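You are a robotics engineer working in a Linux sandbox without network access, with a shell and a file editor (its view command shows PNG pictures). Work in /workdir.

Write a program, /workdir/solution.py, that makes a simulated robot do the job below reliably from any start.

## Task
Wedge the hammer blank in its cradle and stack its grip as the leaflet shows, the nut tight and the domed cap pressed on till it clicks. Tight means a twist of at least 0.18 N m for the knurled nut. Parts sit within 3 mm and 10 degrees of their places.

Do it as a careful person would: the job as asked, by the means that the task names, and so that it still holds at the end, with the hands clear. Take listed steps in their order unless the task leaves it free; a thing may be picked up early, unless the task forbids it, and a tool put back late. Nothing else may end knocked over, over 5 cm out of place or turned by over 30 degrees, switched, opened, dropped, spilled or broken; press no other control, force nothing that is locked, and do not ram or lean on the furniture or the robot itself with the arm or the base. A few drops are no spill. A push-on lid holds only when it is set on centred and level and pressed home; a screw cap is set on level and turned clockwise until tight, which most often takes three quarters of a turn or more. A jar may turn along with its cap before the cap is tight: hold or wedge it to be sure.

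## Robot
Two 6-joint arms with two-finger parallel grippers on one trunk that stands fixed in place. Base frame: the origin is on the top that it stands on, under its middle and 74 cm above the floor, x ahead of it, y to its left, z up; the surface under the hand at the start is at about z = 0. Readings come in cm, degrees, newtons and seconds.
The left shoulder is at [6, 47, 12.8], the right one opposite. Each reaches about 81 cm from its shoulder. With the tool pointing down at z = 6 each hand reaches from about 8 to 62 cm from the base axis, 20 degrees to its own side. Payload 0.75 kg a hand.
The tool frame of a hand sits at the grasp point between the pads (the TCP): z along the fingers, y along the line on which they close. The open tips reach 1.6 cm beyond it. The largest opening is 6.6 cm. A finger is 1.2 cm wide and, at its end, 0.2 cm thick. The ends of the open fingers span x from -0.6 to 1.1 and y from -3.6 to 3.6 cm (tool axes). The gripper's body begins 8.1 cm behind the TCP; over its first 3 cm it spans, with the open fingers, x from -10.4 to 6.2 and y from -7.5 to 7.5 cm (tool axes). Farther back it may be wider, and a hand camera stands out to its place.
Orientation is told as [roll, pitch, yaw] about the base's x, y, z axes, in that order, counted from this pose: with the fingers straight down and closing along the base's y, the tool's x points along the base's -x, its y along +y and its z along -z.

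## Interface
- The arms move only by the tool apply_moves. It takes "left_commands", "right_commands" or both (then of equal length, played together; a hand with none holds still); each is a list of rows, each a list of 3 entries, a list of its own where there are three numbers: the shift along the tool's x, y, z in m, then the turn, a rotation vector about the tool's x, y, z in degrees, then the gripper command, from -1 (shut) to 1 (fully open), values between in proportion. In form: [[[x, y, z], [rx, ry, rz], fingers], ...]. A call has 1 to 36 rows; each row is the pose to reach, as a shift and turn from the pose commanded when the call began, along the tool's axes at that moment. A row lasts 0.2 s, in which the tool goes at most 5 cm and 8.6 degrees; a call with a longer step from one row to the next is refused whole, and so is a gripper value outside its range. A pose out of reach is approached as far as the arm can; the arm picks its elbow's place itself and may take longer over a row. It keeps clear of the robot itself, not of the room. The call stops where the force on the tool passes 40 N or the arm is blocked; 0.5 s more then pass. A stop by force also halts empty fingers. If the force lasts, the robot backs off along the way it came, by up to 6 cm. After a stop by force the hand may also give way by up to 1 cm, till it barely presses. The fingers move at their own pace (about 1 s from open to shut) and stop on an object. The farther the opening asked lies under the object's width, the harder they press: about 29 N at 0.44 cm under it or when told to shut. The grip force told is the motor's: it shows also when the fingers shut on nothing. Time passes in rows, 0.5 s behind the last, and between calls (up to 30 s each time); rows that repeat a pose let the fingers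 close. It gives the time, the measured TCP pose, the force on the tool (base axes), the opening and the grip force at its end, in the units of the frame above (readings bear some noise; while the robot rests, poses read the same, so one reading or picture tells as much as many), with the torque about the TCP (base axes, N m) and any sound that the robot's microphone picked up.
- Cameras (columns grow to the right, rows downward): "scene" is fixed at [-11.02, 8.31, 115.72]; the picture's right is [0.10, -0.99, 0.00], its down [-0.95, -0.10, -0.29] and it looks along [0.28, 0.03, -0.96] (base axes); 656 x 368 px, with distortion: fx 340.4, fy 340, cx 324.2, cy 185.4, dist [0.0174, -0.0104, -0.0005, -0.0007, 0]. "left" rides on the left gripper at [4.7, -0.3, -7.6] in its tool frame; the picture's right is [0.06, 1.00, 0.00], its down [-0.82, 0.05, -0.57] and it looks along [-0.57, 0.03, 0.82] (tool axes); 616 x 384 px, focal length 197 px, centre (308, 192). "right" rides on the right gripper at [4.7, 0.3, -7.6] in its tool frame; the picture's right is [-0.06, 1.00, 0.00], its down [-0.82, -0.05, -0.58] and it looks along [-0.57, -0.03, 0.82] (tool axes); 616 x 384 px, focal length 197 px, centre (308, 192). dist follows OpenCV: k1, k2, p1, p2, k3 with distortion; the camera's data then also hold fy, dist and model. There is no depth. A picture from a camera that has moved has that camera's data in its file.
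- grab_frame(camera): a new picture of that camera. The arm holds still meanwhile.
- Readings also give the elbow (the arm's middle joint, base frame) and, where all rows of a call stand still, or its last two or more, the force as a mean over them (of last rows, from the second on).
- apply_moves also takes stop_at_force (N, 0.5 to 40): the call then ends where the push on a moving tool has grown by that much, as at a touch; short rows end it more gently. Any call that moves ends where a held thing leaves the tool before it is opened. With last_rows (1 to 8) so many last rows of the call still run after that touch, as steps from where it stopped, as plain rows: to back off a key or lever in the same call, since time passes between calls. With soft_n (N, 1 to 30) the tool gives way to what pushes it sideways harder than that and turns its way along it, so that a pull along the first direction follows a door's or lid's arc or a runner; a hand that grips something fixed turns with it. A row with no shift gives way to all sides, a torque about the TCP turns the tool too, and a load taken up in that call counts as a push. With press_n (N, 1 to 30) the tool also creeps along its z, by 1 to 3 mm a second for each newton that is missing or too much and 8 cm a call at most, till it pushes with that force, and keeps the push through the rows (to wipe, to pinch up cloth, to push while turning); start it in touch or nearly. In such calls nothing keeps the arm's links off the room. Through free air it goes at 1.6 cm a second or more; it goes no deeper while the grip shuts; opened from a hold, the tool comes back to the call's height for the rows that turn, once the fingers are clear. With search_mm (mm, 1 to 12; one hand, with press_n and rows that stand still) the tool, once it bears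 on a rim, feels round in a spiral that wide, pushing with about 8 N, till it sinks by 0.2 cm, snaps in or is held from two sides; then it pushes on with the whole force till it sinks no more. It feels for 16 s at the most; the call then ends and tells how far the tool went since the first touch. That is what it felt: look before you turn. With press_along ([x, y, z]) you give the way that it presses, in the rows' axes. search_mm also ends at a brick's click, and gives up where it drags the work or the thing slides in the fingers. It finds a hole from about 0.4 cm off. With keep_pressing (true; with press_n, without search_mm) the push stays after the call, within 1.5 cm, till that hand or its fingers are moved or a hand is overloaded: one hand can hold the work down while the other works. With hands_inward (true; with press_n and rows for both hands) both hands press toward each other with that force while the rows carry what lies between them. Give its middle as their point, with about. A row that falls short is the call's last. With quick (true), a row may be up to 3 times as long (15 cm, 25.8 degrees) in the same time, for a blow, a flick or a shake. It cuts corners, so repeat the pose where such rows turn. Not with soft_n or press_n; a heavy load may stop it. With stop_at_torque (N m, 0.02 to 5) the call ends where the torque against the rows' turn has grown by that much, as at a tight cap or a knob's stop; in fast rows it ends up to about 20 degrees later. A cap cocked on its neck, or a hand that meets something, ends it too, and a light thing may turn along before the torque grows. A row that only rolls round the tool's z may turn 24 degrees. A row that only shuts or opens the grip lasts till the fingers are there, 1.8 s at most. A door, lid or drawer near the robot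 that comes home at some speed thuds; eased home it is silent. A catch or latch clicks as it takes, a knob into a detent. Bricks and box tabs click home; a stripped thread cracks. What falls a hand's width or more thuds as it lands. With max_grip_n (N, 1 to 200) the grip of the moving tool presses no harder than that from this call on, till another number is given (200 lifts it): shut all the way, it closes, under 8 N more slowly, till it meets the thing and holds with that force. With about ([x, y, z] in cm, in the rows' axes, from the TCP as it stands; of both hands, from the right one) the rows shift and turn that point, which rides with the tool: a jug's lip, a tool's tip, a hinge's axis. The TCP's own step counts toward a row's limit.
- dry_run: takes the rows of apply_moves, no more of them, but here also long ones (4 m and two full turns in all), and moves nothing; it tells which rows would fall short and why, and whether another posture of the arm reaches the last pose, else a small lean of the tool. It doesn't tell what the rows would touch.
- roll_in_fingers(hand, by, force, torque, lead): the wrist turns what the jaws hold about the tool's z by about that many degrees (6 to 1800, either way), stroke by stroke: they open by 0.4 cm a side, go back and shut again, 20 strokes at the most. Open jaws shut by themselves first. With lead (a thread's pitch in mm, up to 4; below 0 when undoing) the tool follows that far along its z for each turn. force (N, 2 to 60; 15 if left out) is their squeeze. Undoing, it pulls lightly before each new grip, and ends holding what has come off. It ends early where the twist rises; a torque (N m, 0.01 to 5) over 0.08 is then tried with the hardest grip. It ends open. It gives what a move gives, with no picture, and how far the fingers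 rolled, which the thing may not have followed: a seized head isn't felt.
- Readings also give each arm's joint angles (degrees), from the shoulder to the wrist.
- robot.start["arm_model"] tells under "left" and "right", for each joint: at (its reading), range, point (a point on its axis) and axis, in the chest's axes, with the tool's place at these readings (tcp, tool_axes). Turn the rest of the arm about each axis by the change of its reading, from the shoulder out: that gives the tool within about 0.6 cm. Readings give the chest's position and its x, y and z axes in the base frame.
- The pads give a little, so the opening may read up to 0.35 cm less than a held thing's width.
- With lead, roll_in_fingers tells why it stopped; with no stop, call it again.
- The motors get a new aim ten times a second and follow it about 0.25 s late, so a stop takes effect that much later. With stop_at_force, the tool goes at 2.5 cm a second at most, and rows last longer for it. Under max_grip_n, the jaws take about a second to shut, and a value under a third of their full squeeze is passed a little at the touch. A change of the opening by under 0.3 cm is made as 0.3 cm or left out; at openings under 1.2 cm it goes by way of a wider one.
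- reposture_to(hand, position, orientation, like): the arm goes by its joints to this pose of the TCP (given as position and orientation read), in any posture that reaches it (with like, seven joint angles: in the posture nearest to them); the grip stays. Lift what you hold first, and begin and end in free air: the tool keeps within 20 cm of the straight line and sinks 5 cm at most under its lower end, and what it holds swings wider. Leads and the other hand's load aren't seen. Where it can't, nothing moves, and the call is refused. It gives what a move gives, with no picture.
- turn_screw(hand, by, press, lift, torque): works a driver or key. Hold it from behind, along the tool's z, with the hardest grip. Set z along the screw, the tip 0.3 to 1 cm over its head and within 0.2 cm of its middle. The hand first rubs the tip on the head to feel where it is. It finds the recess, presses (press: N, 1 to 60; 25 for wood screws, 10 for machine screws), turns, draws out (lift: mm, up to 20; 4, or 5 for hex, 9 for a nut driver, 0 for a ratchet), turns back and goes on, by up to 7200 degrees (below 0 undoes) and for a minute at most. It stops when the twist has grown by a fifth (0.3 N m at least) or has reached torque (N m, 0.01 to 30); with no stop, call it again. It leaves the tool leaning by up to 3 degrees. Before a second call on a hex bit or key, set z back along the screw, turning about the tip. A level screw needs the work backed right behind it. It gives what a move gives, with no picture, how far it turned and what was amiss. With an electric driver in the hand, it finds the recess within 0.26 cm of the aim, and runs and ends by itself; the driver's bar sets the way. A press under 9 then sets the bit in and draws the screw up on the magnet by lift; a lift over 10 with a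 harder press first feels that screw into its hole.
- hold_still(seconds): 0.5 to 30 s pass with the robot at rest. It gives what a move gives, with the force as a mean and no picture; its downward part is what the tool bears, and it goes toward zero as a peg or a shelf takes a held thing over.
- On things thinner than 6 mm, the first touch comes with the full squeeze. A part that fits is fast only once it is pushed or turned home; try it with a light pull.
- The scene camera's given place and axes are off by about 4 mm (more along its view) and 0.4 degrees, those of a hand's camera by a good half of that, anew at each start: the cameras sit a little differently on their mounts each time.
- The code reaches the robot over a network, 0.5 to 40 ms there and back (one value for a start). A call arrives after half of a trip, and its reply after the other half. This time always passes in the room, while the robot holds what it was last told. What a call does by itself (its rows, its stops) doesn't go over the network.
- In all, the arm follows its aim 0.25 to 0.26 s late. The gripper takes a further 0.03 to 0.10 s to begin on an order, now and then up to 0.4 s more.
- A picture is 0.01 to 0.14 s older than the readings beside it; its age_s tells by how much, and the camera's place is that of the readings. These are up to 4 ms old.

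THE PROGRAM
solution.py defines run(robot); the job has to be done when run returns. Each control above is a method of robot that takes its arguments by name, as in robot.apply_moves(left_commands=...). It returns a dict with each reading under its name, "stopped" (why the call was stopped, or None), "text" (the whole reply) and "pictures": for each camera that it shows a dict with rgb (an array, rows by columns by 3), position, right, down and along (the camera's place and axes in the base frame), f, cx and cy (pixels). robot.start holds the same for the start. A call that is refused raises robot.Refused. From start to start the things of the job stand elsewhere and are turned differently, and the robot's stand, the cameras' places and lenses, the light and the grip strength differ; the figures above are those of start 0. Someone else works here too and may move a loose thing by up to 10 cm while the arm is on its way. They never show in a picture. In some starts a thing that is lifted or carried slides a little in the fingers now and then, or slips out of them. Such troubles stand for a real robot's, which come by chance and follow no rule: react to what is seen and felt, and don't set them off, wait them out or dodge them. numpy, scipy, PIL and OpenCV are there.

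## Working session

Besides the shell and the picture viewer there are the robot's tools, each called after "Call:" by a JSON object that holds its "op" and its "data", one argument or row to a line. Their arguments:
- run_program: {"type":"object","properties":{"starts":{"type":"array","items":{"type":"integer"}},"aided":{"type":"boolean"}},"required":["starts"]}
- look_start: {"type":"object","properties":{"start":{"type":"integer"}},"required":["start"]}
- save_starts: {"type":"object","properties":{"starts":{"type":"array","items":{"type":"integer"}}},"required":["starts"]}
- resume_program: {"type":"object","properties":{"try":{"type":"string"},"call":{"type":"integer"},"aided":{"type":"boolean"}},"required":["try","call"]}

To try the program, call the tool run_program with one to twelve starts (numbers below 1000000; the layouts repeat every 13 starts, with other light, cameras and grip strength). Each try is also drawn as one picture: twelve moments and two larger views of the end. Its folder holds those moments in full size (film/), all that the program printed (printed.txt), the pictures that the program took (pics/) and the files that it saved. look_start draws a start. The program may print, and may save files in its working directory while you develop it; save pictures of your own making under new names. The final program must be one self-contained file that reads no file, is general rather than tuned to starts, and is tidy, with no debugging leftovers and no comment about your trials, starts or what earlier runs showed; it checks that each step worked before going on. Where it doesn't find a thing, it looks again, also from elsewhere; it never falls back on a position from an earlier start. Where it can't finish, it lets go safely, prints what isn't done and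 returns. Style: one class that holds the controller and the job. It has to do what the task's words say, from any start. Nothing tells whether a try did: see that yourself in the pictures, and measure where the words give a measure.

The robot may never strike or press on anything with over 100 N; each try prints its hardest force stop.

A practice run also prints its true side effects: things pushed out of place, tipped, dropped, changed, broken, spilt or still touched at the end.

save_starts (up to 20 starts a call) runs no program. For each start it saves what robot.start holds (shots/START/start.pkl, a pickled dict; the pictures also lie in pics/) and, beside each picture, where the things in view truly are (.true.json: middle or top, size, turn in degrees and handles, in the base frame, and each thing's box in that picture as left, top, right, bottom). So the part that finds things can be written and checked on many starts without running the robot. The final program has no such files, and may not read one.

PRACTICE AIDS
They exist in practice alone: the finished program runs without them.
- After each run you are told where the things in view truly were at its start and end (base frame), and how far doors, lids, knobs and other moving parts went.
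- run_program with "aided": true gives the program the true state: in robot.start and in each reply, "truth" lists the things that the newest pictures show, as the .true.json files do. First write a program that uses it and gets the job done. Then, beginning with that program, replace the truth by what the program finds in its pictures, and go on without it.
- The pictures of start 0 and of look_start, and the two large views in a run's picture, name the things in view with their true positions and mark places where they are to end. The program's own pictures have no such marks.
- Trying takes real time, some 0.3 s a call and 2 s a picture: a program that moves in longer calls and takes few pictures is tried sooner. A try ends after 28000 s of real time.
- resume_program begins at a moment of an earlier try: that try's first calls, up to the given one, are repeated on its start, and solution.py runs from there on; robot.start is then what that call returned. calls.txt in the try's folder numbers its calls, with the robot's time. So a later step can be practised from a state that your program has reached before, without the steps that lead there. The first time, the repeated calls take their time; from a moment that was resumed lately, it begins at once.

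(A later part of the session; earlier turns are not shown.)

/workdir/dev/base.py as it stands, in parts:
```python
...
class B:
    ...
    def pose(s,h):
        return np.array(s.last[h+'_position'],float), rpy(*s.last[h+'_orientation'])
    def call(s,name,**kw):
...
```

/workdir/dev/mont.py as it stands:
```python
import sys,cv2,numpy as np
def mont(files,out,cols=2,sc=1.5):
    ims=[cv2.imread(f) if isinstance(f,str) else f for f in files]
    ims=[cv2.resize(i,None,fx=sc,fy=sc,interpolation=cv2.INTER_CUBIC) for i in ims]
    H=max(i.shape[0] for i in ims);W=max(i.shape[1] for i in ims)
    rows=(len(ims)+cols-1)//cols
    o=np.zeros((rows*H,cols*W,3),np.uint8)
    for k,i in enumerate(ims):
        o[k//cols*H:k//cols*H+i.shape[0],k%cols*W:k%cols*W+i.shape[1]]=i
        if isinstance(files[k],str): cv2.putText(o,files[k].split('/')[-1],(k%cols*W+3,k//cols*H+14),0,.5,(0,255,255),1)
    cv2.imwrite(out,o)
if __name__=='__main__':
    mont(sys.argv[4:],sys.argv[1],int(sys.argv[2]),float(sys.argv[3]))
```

View /workdir/tmp/a.png

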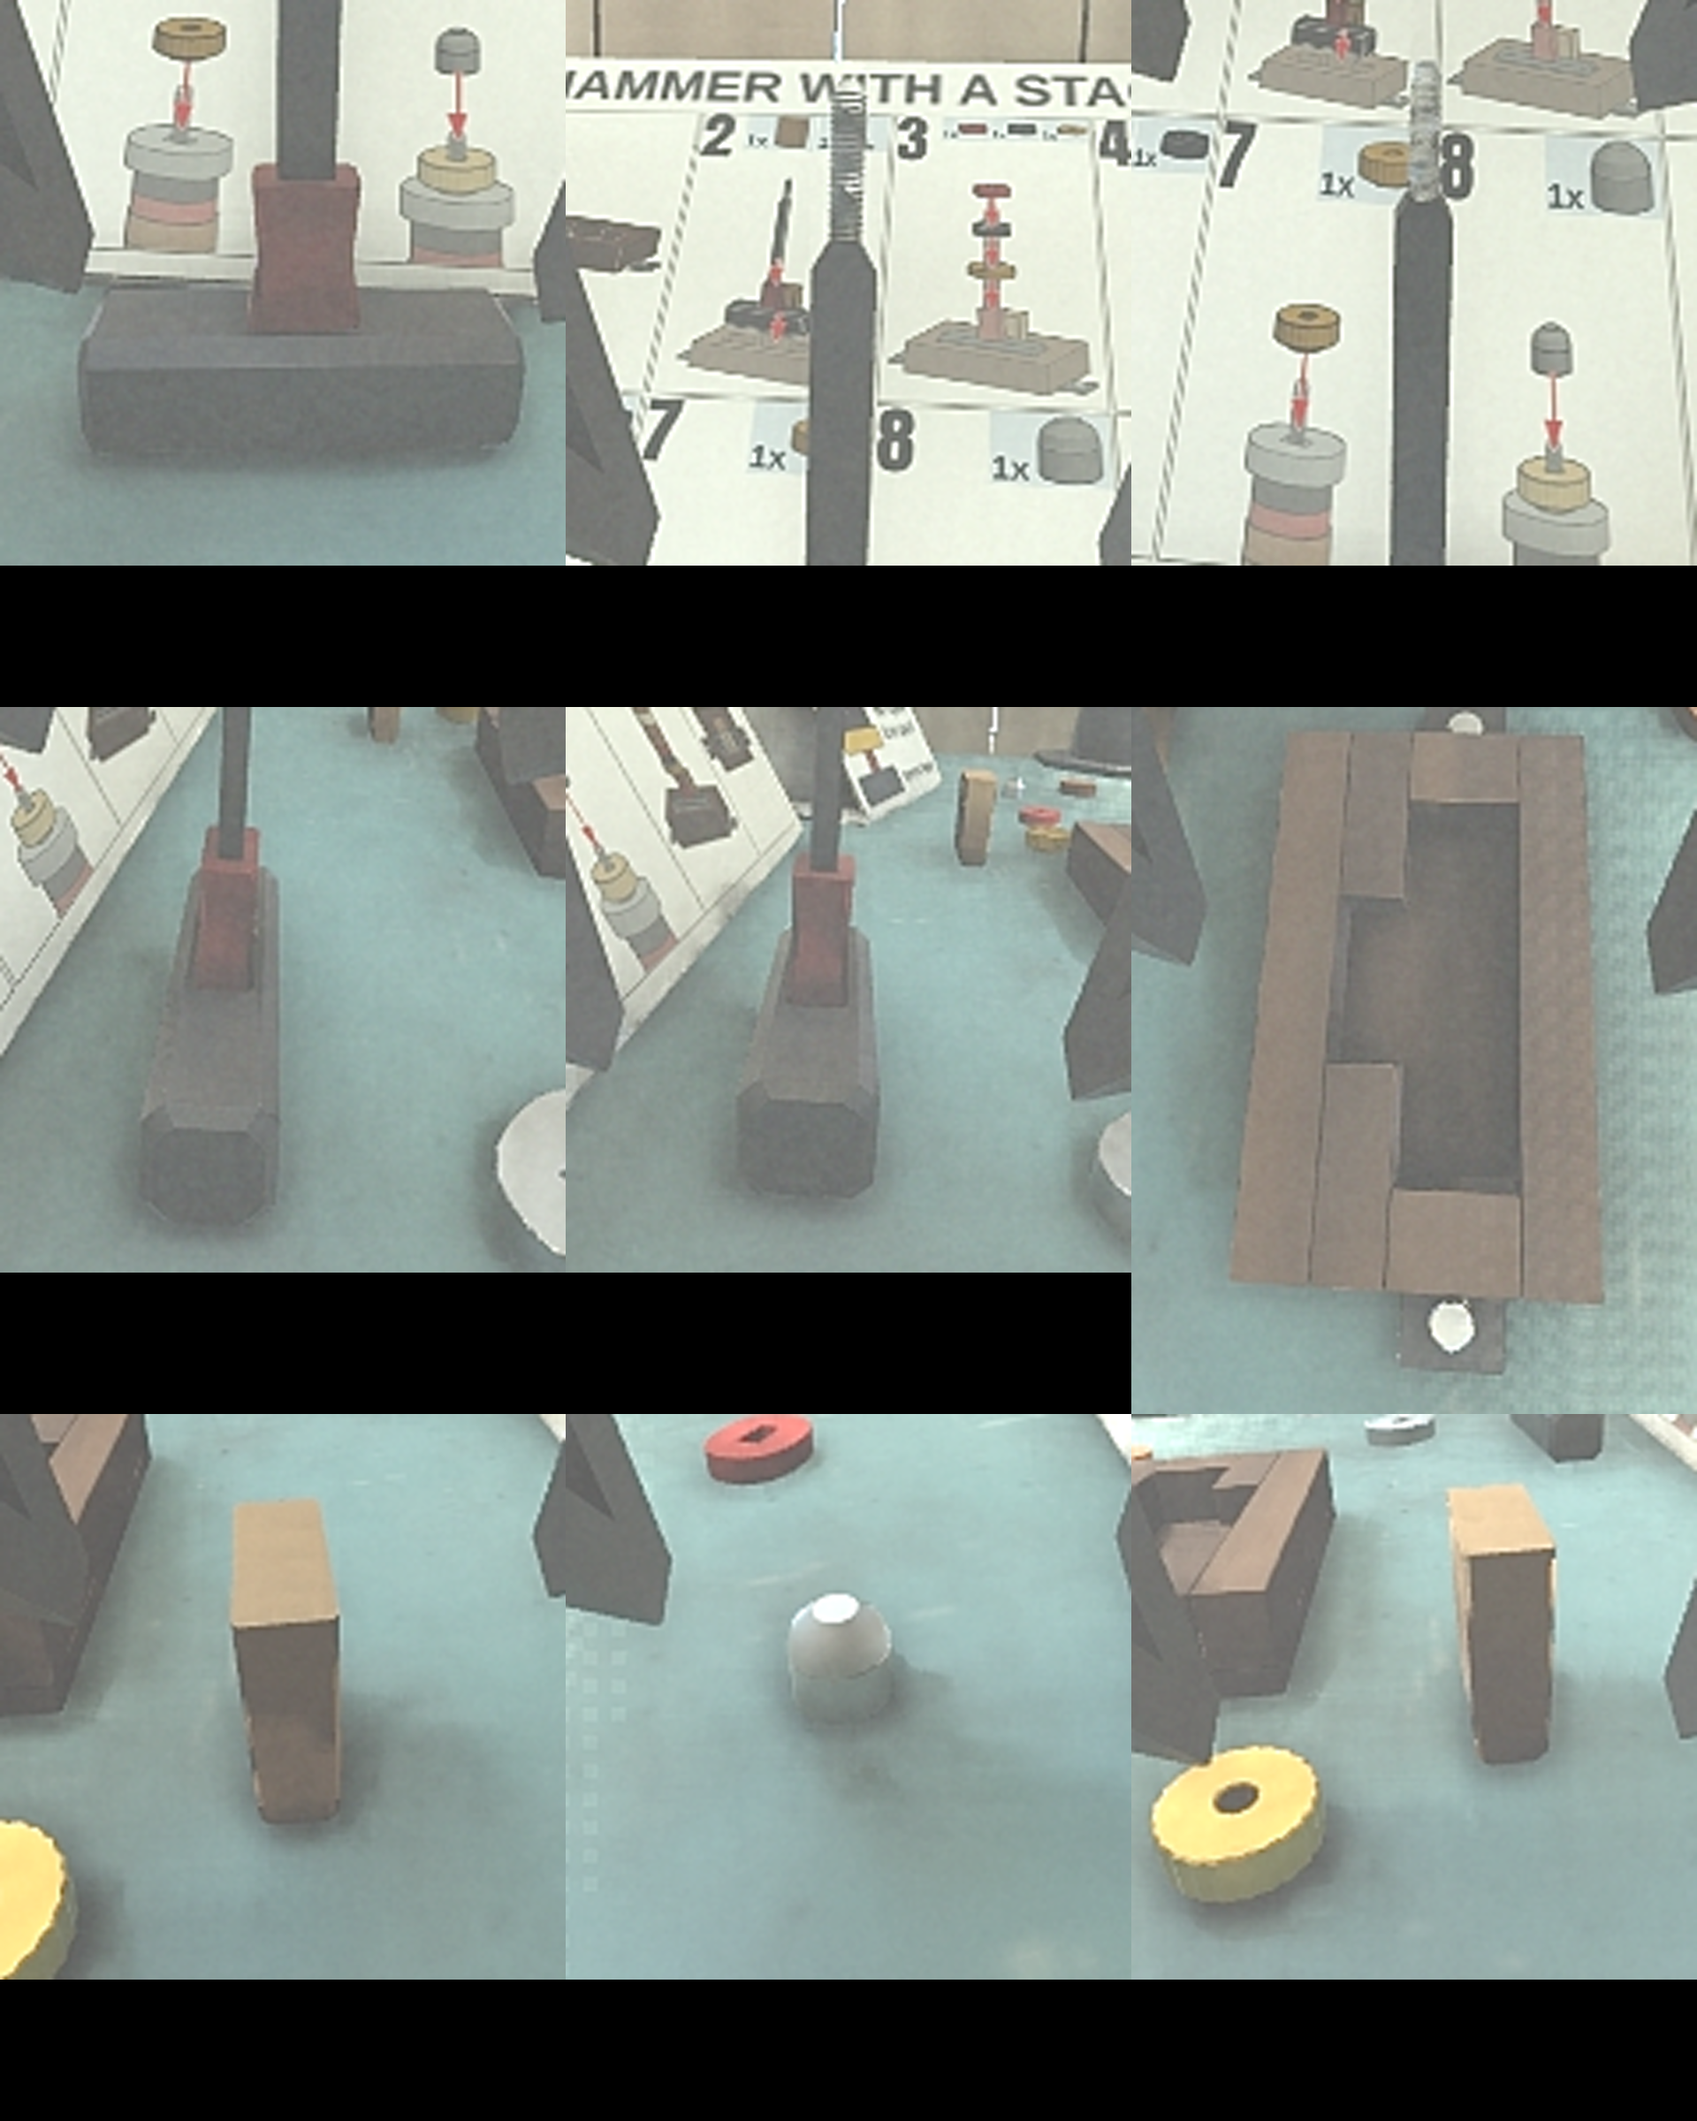

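```bash
cd /workdir; cat > dev/geo.py <<'E'
import numpy as np, cv2
from scipy.spatial.transform import Rotation as Rot
R0=np.diag([-1.,1,-1])
def rpy(r,p,y): return Rot.from_euler('xyz',[r,p,y],degrees=True).as_matrix()@R0
def frame(p=(0,0,0),R=None,yaw=0):
    T=np.eye(4); T[:3,3]=p
    T[:3,:3]=R if R is not None else Rot.from_euler('z',yaw,degrees=True).as_matrix()
    return T
def twist(x): return frame(x[:3],Rot.from_rotvec(x[3:]).as_matrix())
def untwist(T): return np.r_[T[:3,3],Rot.from_matrix(T[:3,:3]).as_rotvec()]
def inv(T): return frame(-T[:3,:3].T@T[:3,3],T[:3,:3].T)
def ap(T,P): return np.asarray(P)@T[:3,:3].T+T[:3,3]
def camT(p):
    return frame(p['position'],Rot.from_matrix(np.c_[p['right'],p['down'],p['along']]).as_matrix())
def rect(a,b,z,cx=0,cy=0): return np.array([[cx+a/2,cy-b/2,z],[cx+a/2,cy+b/2,z],[cx-a/2,cy+b/2,z],[cx-a/2,cy-b/2,z]],float)
def oval(a,b,z,n=32,cx=0,cy=0):
    t=np.arange(n)*2*np.pi/n
    return np.c_[cx+a/2*np.cos(t),cy+b/2*np.sin(t),np.full(n,z)]
class Shape:
    def __init__(s): s.E=[]; s.S=[]
    def solid(s,lo,hi,smooth=False,skip=''):
        n=len(lo); c=np.r_[lo,hi].mean(0)
        nx=np.roll(np.arange(n),-1)
        N=np.cross(lo[nx]+hi[nx]-lo-hi,hi+hi[nx]-lo-lo[nx]); cap=np.cross(lo[1]-lo[0],lo[2]-lo[1])
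        N=np.r_[N,[cap,cap]]; N/=np.linalg.norm(N,axis=1)[:,None]
        Q=np.r_[lo,[lo[0],hi[0]]]
        N*=np.sign(((Q-c)*N).sum(1))[:,None]
        s.S.append((N,(N*Q).sum(1),np.r_[lo,hi]))
        for i in range(n):
            if 'l' not in skip: s.E.append(np.r_[lo[i],lo[nx[i]],N[i],N[n],0])
            if 'h' not in skip: s.E.append(np.r_[hi[i],hi[nx[i]],N[i],N[n+1],0])
            if 's' not in skip: s.E.append(np.r_[lo[i],hi[i],N[i],N[i-1],smooth])
        return s
    def mark(s,P,nrm=(0,0,1),closed=True):
        for i in range(len(P)-(not closed)): s.E.append(np.r_[P[i],P[(i+1)%len(P)],nrm,nrm,0])
        return s
    def done(s): s.E=np.array(s.E); return s
    def hides(s,eye,P,m=0.03):
        out=np.zeros(len(P),bool)
        for N,d,_ in s.S:
            a=P@N.T-(d-m); b=eye@N.T-(d-m)
            with np.errstate(divide='ignore',invalid='ignore'): t=a/(a-b)
            t0=np.where((a>0)&(b<=0),t,0).max(1); t1=np.where((a<=0)&(b>0),t,1).min(1)
            out|=(t0<t1)&~((a>0)&(b>0)).any(1)
        return out
    def samples(s,T,f,step=3.):
        "T: object->camera"
        eye=inv(T)[:3,3]; E=s.E; v=eye-E[:,:3]; v/=np.linalg.norm(v,axis=1)[:,None]
        a=(v*E[:,6:9]).sum(1); b=(v*E[:,9:12]).sum(1)
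        vis=np.where(E[:,12]>0,a*b<0,(a>0)|(b>0))
        A=ap(T,E[:,:3]);B=ap(T,E[:,3:6])
        L=f*np.linalg.norm(A[:,:2]/np.maximum(A[:,2:],2)-B[:,:2]/np.maximum(B[:,2:],2),axis=1)
        n=np.where(vis,np.clip(np.round(L/step),1,80),0).astype(int)
        idx=np.repeat(np.arange(len(E)),n); fr=(np.arange(len(idx))-np.repeat(np.cumsum(n)-n,n)+.5)/n[idx]
        P=s.pts(idx,fr); ok=~s.hides(eye,P)&(ap(T,P)[:,2]>2)
        return idx[ok],fr[ok]
    def pts(s,idx,fr): return s.E[idx,:3]+(s.E[idx,3:6]-s.E[idx,:3])*fr[:,None]
def proj(K,P): return P[:,:2]/P[:,2:]*K[0]+K[1:]
def bil(im,uv):
    sh=uv.shape[:-1]; u=uv.reshape(sh[0],-1,2).astype(np.float32)
    return cv2.remap(im,u[...,0],u[...,1],cv2.INTER_CUBIC,borderMode=cv2.BORDER_REPLICATE).reshape(sh+(-1,))
def seek(im,uv,nrm,R):
    s=np.arange(-R-1,R+1.01,.5); tg=nrm[:,::-1]*[1,-1]
    pr=sum(bil(im,uv[:,None]+nrm[:,None]*s[None,:,None]+k*tg[:,None]) for k in(-1,0,1))/3
    g=np.linalg.norm(pr[:,2:]-pr[:,:-2],axis=2); s=s[1:-1]
    pk=(g[:,1:-1]>=g[:,:-2])&(g[:,1:-1]>g[:,2:])
    sc=np.sqrt(g[:,1:-1])*pk*np.exp(-.5*(s[1:-1]/(R*.8))**2)
    k=sc.argmax(1)+1; i=np.arange(len(uv))
    a,b,c=g[i,k-1],g[i,k],g[i,k+1]
    off=s[k]+.25*(a-c)/np.minimum(a-2*b+c,-1e-6)
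    return np.where(sc.max(1)>0,off,0),np.where(sc.max(1)>0,b,0)
RING={'brass guard':(4,3,.8),'horn spacer':(3.2,2.6,1.),'fiber spacer':(3.2,2.6,.8),'leather washer':(3.4,2.7,1.1),'bone ring':(3.6,2.9,1.2),'steel pommel':(4,3.2,1.)}
def ring(a,b,h,sa=1.36,sb=.76): return Shape().solid(oval(a,b,0),oval(a,b,h),True).mark(rect(sa,sb,h)).done()
def nut(d=2.64,h=1.2,hole=.7): return Shape().solid(oval(d,d,0),oval(d,d,h),True).mark(oval(hole,hole,h,16)).done()
def cap(d=1.6,h1=.9,h=1.6,t=.7): return Shape().solid(oval(d,d,0,20),oval(d,d,h1,20),True,'h').solid(oval(d,d,h1,20),oval(t,t,h,20),True,'l').done()
def wedge(a=3.6,b=1.6,h=4.6,b1=1.6,c=.3,a0=3.3,b0=1.3): return Shape().solid(rect(a,b1,c),rect(a,b,h),skip='l').solid(rect(a0,b0,0),rect(a,b1,c),skip='hs').done()
def cradle(L=12.5,y0=-3.1,y1=4.5,h=2.8,pl=9.,pw=3.,nl=4.,ny=2.9,tl=2.,tw=2.4,th=.2):
    s=Shape().solid(rect(L,y1-y0,0,0,(y0+y1)/2),rect(L,y1-y0,h,0,(y0+y1)/2))
    s.mark(np.array([[pl/2,-pw/2,h],[pl/2,pw/2,h],[nl/2,pw/2,h],[nl/2,ny,h],[-nl/2,ny,h],[-nl/2,pw/2,h],[-pl/2,pw/2,h],[-pl/2,-pw/2,h]]))
    for k in(-1,1): s.mark(np.array([[k*L/2,-tw/2,th],[k*(L/2+tl),-tw/2,th],[k*(L/2+tl),tw/2,th],[k*L/2,tw/2,th]]),closed=False)
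    return s.done()
def octo(x,w,h,c,z): return np.array([[x,y,z+k] for y,k in [(w/2,-h/2+c),(w/2,h/2-c),(w/2-c,h/2),(-w/2+c,h/2),(-w/2,h/2-c),(-w/2,-h/2+c),(-w/2+c,-h/2),(w/2-c,-h/2)]])
def blank(L=8.5,w=2.6,h=2.6,c=.4,e=.3,na=2.2,nb=1.4,nm=1.8,nt=2.,nbt=1.2,z1=5.6,ta=1.2,tb=.6,z2=15.7,z3=16.3,d=.6,top=18.8):
    s=Shape().solid(octo(-L/2+e,w,h,c,h/2),octo(L/2-e,w,h,c,h/2),skip='lh')
    for k in(-1,1): s.solid(octo(k*(L/2-e),w,h,c,h/2),octo(k*L/2,w-.4,h-.4,c,h/2),skip='l')
    zm=(h+z1)/2
    s.solid(rect(na,nb,h),rect(nm,nbt,zm),skip='h').solid(rect(nm,nbt,zm),rect(nt,nbt,z1),skip='l')
    s.solid(rect(ta,tb,z1),rect(ta,tb,z2),True,skip='h').solid(rect(ta,tb,z2),rect(d,tb,z3),True,skip='lh')
    s.solid(oval(d,d,z3,12),oval(d,d,top,12),True,skip='l')
    return s.done()
def draw(im,K,T,sh,sc,col=(0,255,255),ok=None):
    idx,fr=sh.samples(T,K[0],1.5)
    for u in proj(K,ap(T,sh.pts(idx,fr))):
        if abs(u).max()<3000: cv2.circle(im,(int(round((u[0]+.5)*sc-.5)),int(round((u[1]+.5)*sc-.5))),0,col,1)
def shape_of(n):
    return ring(*RING[n]) if n in RING else {'knurled nut':nut,'domed cap':cap,'oak wedge':wedge,'forged hammer blank':blank,'cradle':cradle}[n]()
E
cat > tmp/t1.py <<'E'
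import sys,pickle;sys.path.insert(0,'dev')
from geo import *
from mont import mont
L=pickle.load(open('runs/002_start0/log.pkl','rb'))+pickle.load(open('runs/003_start0/log.pkl','rb'))
things=[t for t in L[20]['truth'] if t['name'] not in('leaflet','mug','grip chart')]
O=[(shape_of(t['name']),frame(t['centre'][:2]+[0],yaw=t['yaw'])) for t in things]+[(cradle(),frame([18.7,7.,0],yaw=-90))]
K=np.array([196.9,307.5,191.5])
out=[]
for i in [9,7,13,17,26,27]:
    d=L[i];im=cv2.resize(d['pic']['rgb'][:,:,::-1],None,fx=1.5,fy=1.5)
    for sh,T in O: draw(im,K,inv(camT(d['pic']))@T,sh,1.5)
    out.append(im)
mont(out,'tmp/a.png',2,1)
E
python3 tmp/t1.py
```

```text
(no output)
```

View /workdir/tmp/a.png

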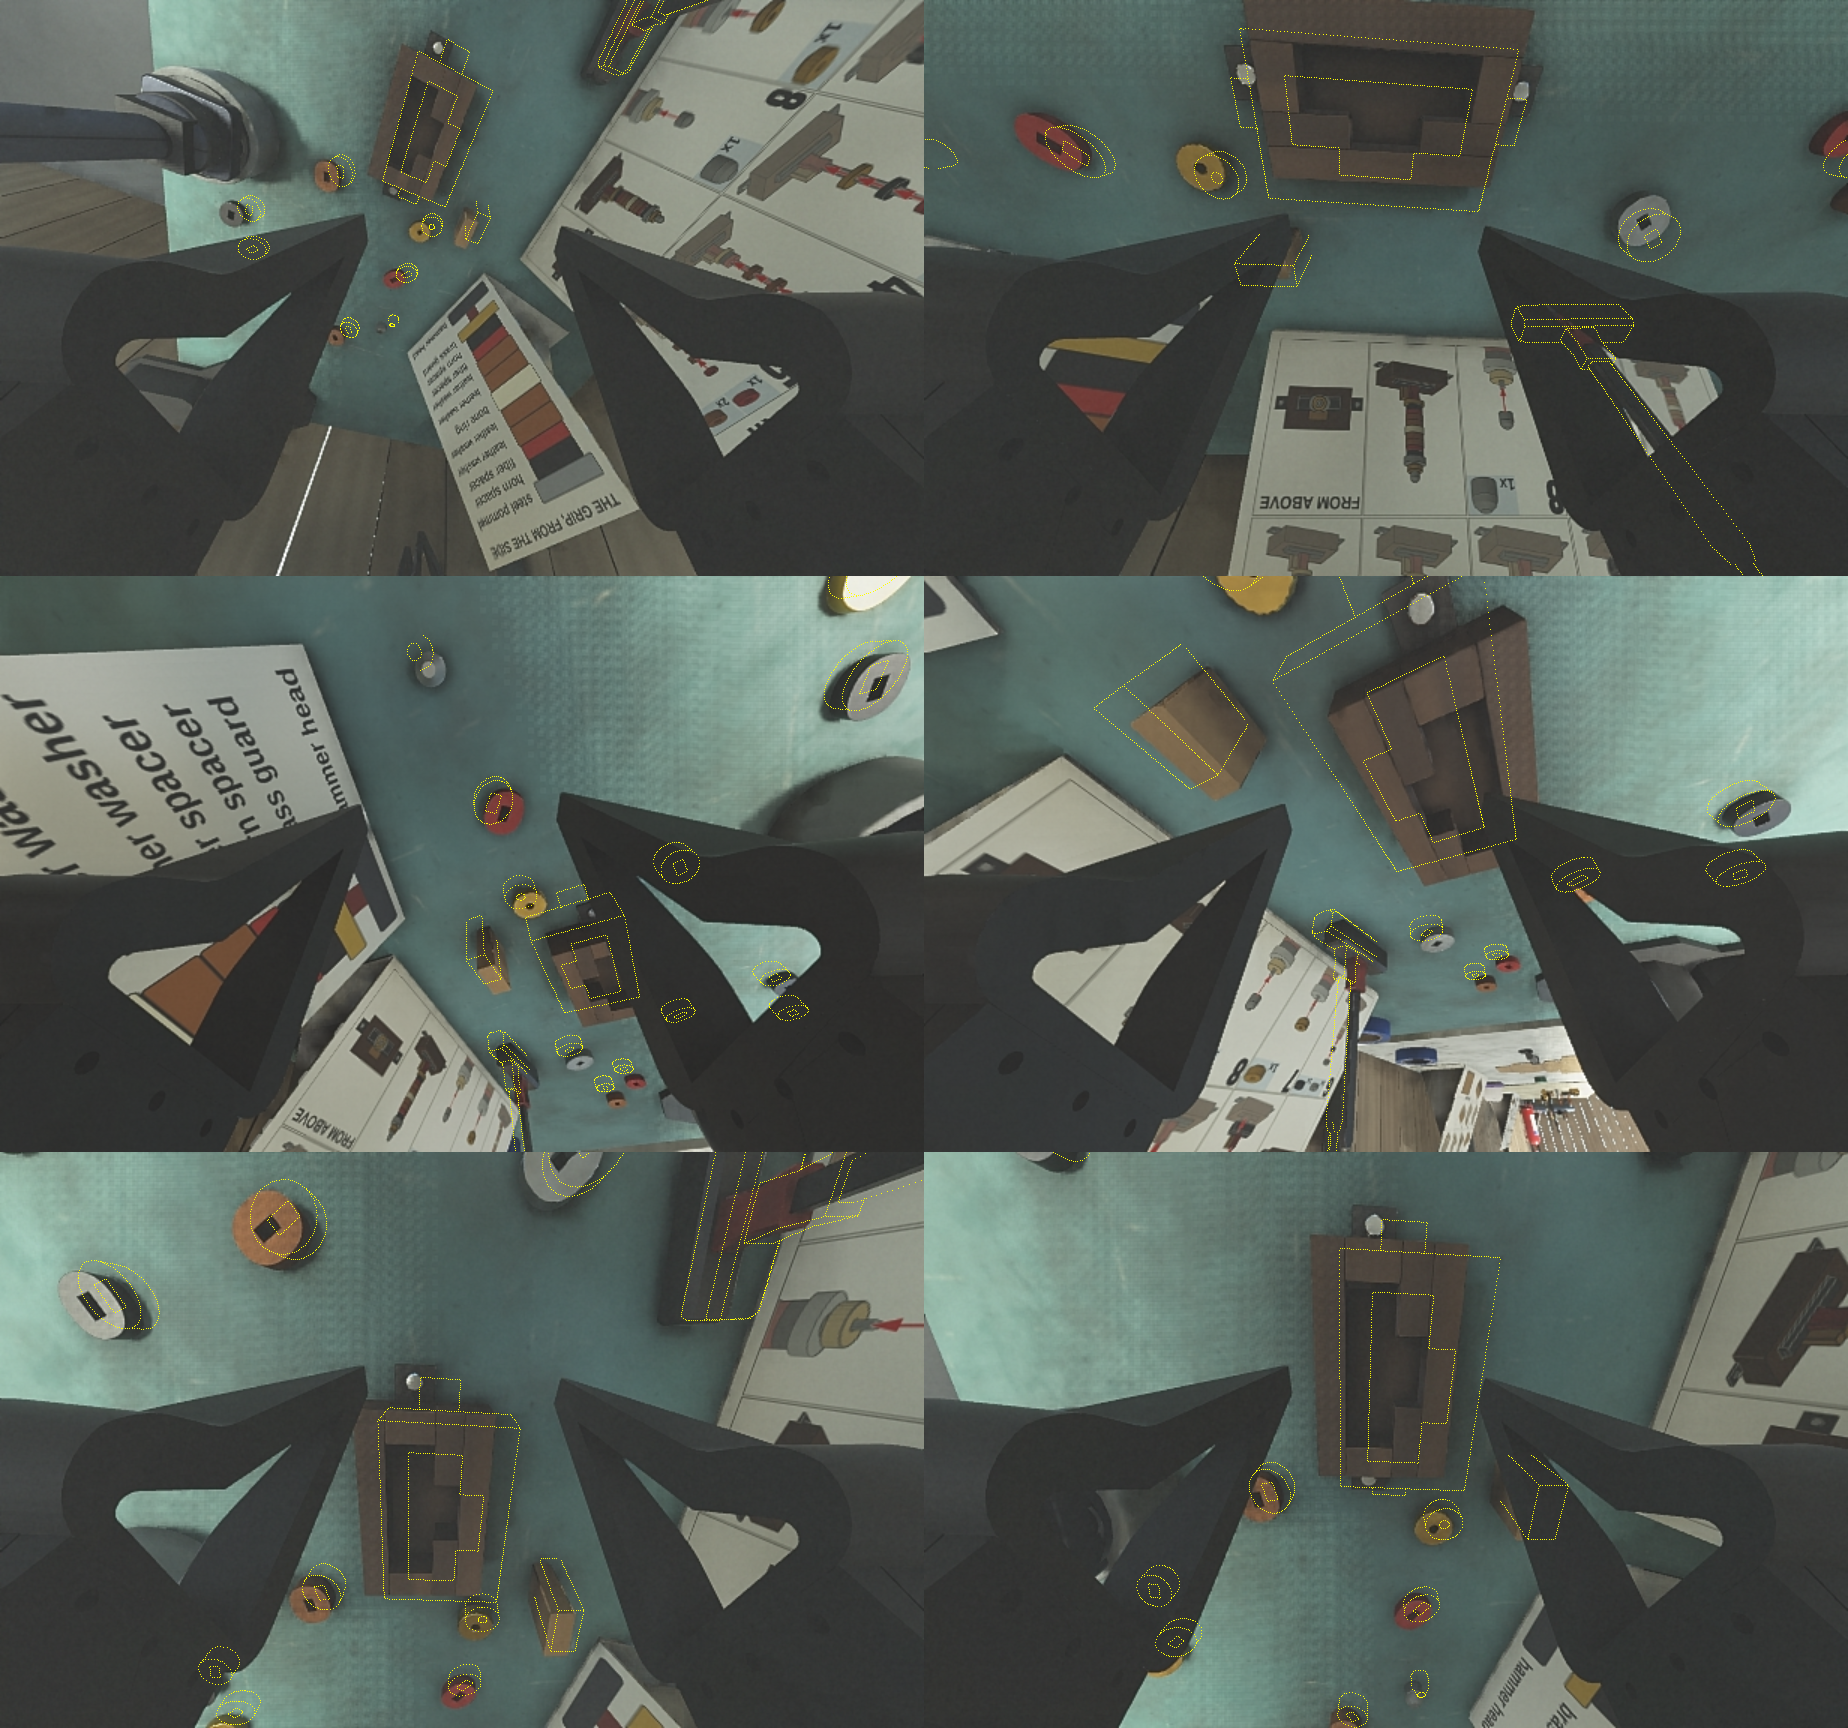

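```bash
cd /workdir; cat > dev/ba.py <<'E'
import sys,pickle,inspect;sys.path.insert(0,'dev')
from geo import *
from mont import mont
from scipy.optimize import least_squares
from scipy.sparse import lil_matrix
np.set_printoptions(precision=3,suppress=True,linewidth=200)
K=np.array([196.9,307.5,191.5])
def fmask(L):
    M={}
    for h in('left','right'):
        S=np.array([cv2.GaussianBlur(d['pic']['rgb'],(3,3),0).max(2) for d in L if d['cam']==h])
        if not len(S): continue
        m=(np.percentile(S,85,axis=0)<72).astype(np.uint8)
        m=cv2.morphologyEx(m,cv2.MORPH_OPEN,np.ones((3,3)))
        M[h]=cv2.dilate(m,np.ones((7,7)))>0
    return M
def visible(O,Tc,mask,step=3,K=K):
    out=[]
    for j,(sh,T) in enumerate(O):
        Tco=inv(Tc)@T
        if Tco[2,3]<0 : out.append((np.zeros(0,int),np.zeros(0))); continue
        idx,fr=sh.samples(Tco,K[0],step); P=sh.pts(idx,fr); uv=proj(K,ap(Tco,P))
        ok=(uv[:,0]>3)&(uv[:,0]<612)&(uv[:,1]>3)&(uv[:,1]<380)
        ok[ok]&=~mask[uv[ok,1].astype(int),uv[ok,0].astype(int)]
        for k,(s2,T2) in enumerate(O):
            if k!=j and ok.any() and (len(s2.S)>2 or s2.S[0][2][:,0].max()>1.7 and s2.S[0][2][:,2].max()>2): ok&=~s2.hides((inv(T2)@Tc)[:3,3],ap(inv(T2)@T,P))
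        out.append((idx[ok],fr[ok]))
    return out
def world(O,V):
    P=np.concatenate([ap(T,sh.pts(*v)) for (sh,T),v in zip(O,V)])
    D=np.concatenate([(sh.E[v[0],3:6]-sh.E[v[0],:3])@T[:3,:3].T for (sh,T),v in zip(O,V)])
    return P,D
def uvn(Tc,P,D,K=K):
    uv=proj(K,ap(inv(Tc),P)); t=proj(K,ap(inv(Tc),P+1e-3*D))-uv; t/=np.linalg.norm(t,axis=1)[:,None]+1e-12
    return uv,t[:,::-1]*[1,-1]
def fitcam(im,O,Tc,mask,coarse=True,prior=None):
    imf=im.astype(np.float32); T0=Tc.copy()
    V=visible(O,Tc,mask); P,D=world(O,V)
    if len(P)<40: return Tc,0,0
    if coarse:
        b=cv2.GaussianBlur(imf,(0,0),1.2); gx=cv2.Sobel(b,-1,1,0);gy=cv2.Sobel(b,-1,0,1)
        xx,xy,yy=[(a*c).sum(2)*~mask for a,c in((gx,gx),(gx,gy),(gy,gy))]
        best=(-1,)
        for rz in np.radians([-2,0,2]):
          for rx in np.radians(np.arange(-5,5.1,.5)):
            for ry in np.radians(np.arange(-5,5.1,.5)):
                T=Tc@twist([0,0,0,rx,ry,rz]); uv,n=uvn(T,P,D)
                u=np.clip(np.round(uv).astype(int),0,[615,383]); ij=(u[:,1],u[:,0])
                e=xx[ij]*n[:,0]**2+2*xy[ij]*n[:,0]*n[:,1]+yy[ij]*n[:,1]**2
                s=np.minimum(np.sqrt(abs(e)),60).mean()
                if s>best[0]: best=(s,T)
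        Tc=best[1]
    for R in ([6,6,5,4,3,3,2,2] if coarse else [3,2,2]):
        V=visible(O,Tc,mask); P,D=world(O,V); uv,n=uvn(Tc,P,D); off,g=seek(imf,uv,n,R)
        w=np.clip(g/12,0,1); tgt=uv+n*off[:,None]
        def res(x):
            T=Tc@twist(x)
            return np.r_[w*((proj(K,ap(inv(T),P))-tgt)*n).sum(1),untwist(inv(T0)@T)*[.7,.7,.7,8,8,8]]
        r=least_squares(res,np.zeros(6),loss='cauchy',f_scale=R/4); Tc=Tc@twist(r.x)
    return Tc,len(P),np.mean((abs(r.fun[:-6])<.7)&(g>6))
E
cat > tmp/t2.py <<'E'
import sys;sys.path.insert(0,'dev')
from ba import *
L=pickle.load(open('runs/002_start0/log.pkl','rb'))+pickle.load(open('runs/003_start0/log.pkl','rb'))
things=[t for t in L[20]['truth'] if t['name'] not in('leaflet','mug','grip chart')]
L=[d for d in L if d['cam']!='scene']
M=fmask(L); pickle.dump(M,open('tmp/mask.pkl','wb'))
O=[(shape_of(t['name']),frame(t['centre'][:2]+[0],yaw=t['yaw'])) for t in things]+[(cradle(),frame([17.7,7.2,0],yaw=-89))]
out=[];Ts=[]
for i,d in enumerate(L):
    T0=camT(d['pic']); Tc,n,q=fitcam(d['pic']['rgb'],O,T0,M[d['cam']]); Ts.append((Tc,n,q))
    e=untwist(inv(T0)@Tc); print(i,d['cam'],n,round(q,2),e[:3],np.degrees(e[3:]))
    if i in [9,7,13,17,26,27]:
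        im=cv2.resize(d['pic']['rgb'][:,:,::-1],None,fx=1.5,fy=1.5)
        for sh,T in O: draw(im,K,inv(Tc)@T,sh,1.5)
        out.append(im)
pickle.dump((L,things,Ts),open('tmp/fit0.pkl','wb'))
mont(out,'tmp/a.png',2,1)
E
time python3 tmp/t2.py
```

```text
0 left 612 0.51 [0.332 2.423 0.97 ] [3.62  1.573 1.029]
1 left 205 0.42 [-1.151  0.47   0.595] [5.533 2.289 4.195]
2 left 0 0 [0. 0. 0.] [0. 0. 0.]
3 left 0 0 [0. 0. 0.] [0. 0. 0.]
4 left 59 0.85 [-2.927 -0.034  2.075] [-4.312 12.574  0.392]
5 left 66 0.77 [-0.87   0.59   3.077] [-1.853  9.096 -2.617]
6 left 289 0.6 [-0.255  0.464 -0.065] [-1.801  0.723  0.763]
7 left 620 0.44 [-0.377 -0.009 -0.164] [-1.262  0.633  0.203]
8 left 652 0.49 [-0.16   0.183 -0.179] [1.636 1.773 0.514]
9 left 654 0.7 [-0.204  0.513  0.055] [1.708 2.487 0.648]
10 left 796 0.81 [ 0.155  0.343 -0.205] [2.268 1.204 0.049]
11 right 335 0.76 [-0.017  0.695  0.112] [ 2.036 -1.213 -0.236]
12 right 210 0.87 [-0.177  0.596  0.442] [ 1.67  -1.49  -0.495]
13 right 730 0.78 [-0.517  0.055 -0.228] [ 2.024 -0.628  0.263]
14 right 541 0.64 [-0.517  0.077 -0.249] [ 2.057 -0.316  0.364]
15 right 736 0.65 [-0.564  0.067 -0.283] [ 2.051 -0.829  0.16 ]
16 right 738 0.39 [ 0.053 -0.025 -0.377] [ 1.796 -2.998 -2.062]
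17 right 898 0.62 [-0.361  0.14  -0.26 ] [ 2.215 -1.333 -0.072]
18 left 0 0 [0. 0. 0.] [0. 0. 0.]
19 left 0 0 [0. 0. 0.] [0. 0. 0.]
20 left 0 0 [0. 0. 0.] [0. 0. 0.]
21 left 321 0.22 [-0.148  0.069 -0.079] [ 2.335  0.879 -3.286]
22 left 272 0.6 [ 0.325  0.733 -0.482] [-0.438 -1.393  0.411]
23 left 546 0.42 [ 0.093 -0.03   0.049] [-0.912  2.092  0.378]
24 left 612 0.37 [-0.31  -0.15  -0.244] [-1.739  0.103  0.688]
25 left 1141 0.6 [ 0.259  0.341 -0.168] [1.924 1.547 1.247]
26 left 577 0.57 [-0.734  0.298 -0.213] [1.97  3.784 0.57 ]
27 left 257 0.81 [-0.326  0.691  0.213] [-2.011  0.41   0.501]
28 left 117 0.87 [-0.515  1.361 -0.401] [0.899 1.938 0.785]
29 left 362 0.66 [-0.243 -0.145 -0.065] [-4.189 -0.414  1.095]
30 left 482 0.59 [-0.221  0.248  0.297] [-2.251 -0.219  1.159]
31 left 659 0.56 [0.049 1.918 0.553] [ 5.111 -0.645 -0.144]
32 left 779 0.65 [-0.124  1.165  0.298] [ 3.264 -1.72  -0.388]
33 left 928 0.74 [-0.092  0.01   0.174] [ 1.309 -2.344 -0.565]
34 left 756 0.76 [-0.03   0.103  0.241] [ 1.01  -2.426 -0.108]
35 right 711 0.69 [-0.207  0.047  0.022] [0.572 1.222 1.339]
36 right 652 0.66 [-0.238 -0.02  -0.151] [0.852 1.202 1.287]
37 right 740 0.67 [-0.286 -0.075 -0.22 ] [1.507 0.701 1.06 ]
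38 right 755 0.69 [-0.254 -0.066 -0.242] [1.394 0.775 1.094]
39 right 838 0.63 [-0.314 -0.047 -0.296] [1.593 0.67  0.947]
real	0m10.775s
user	0m10.744s
sys	0m0.186s
```

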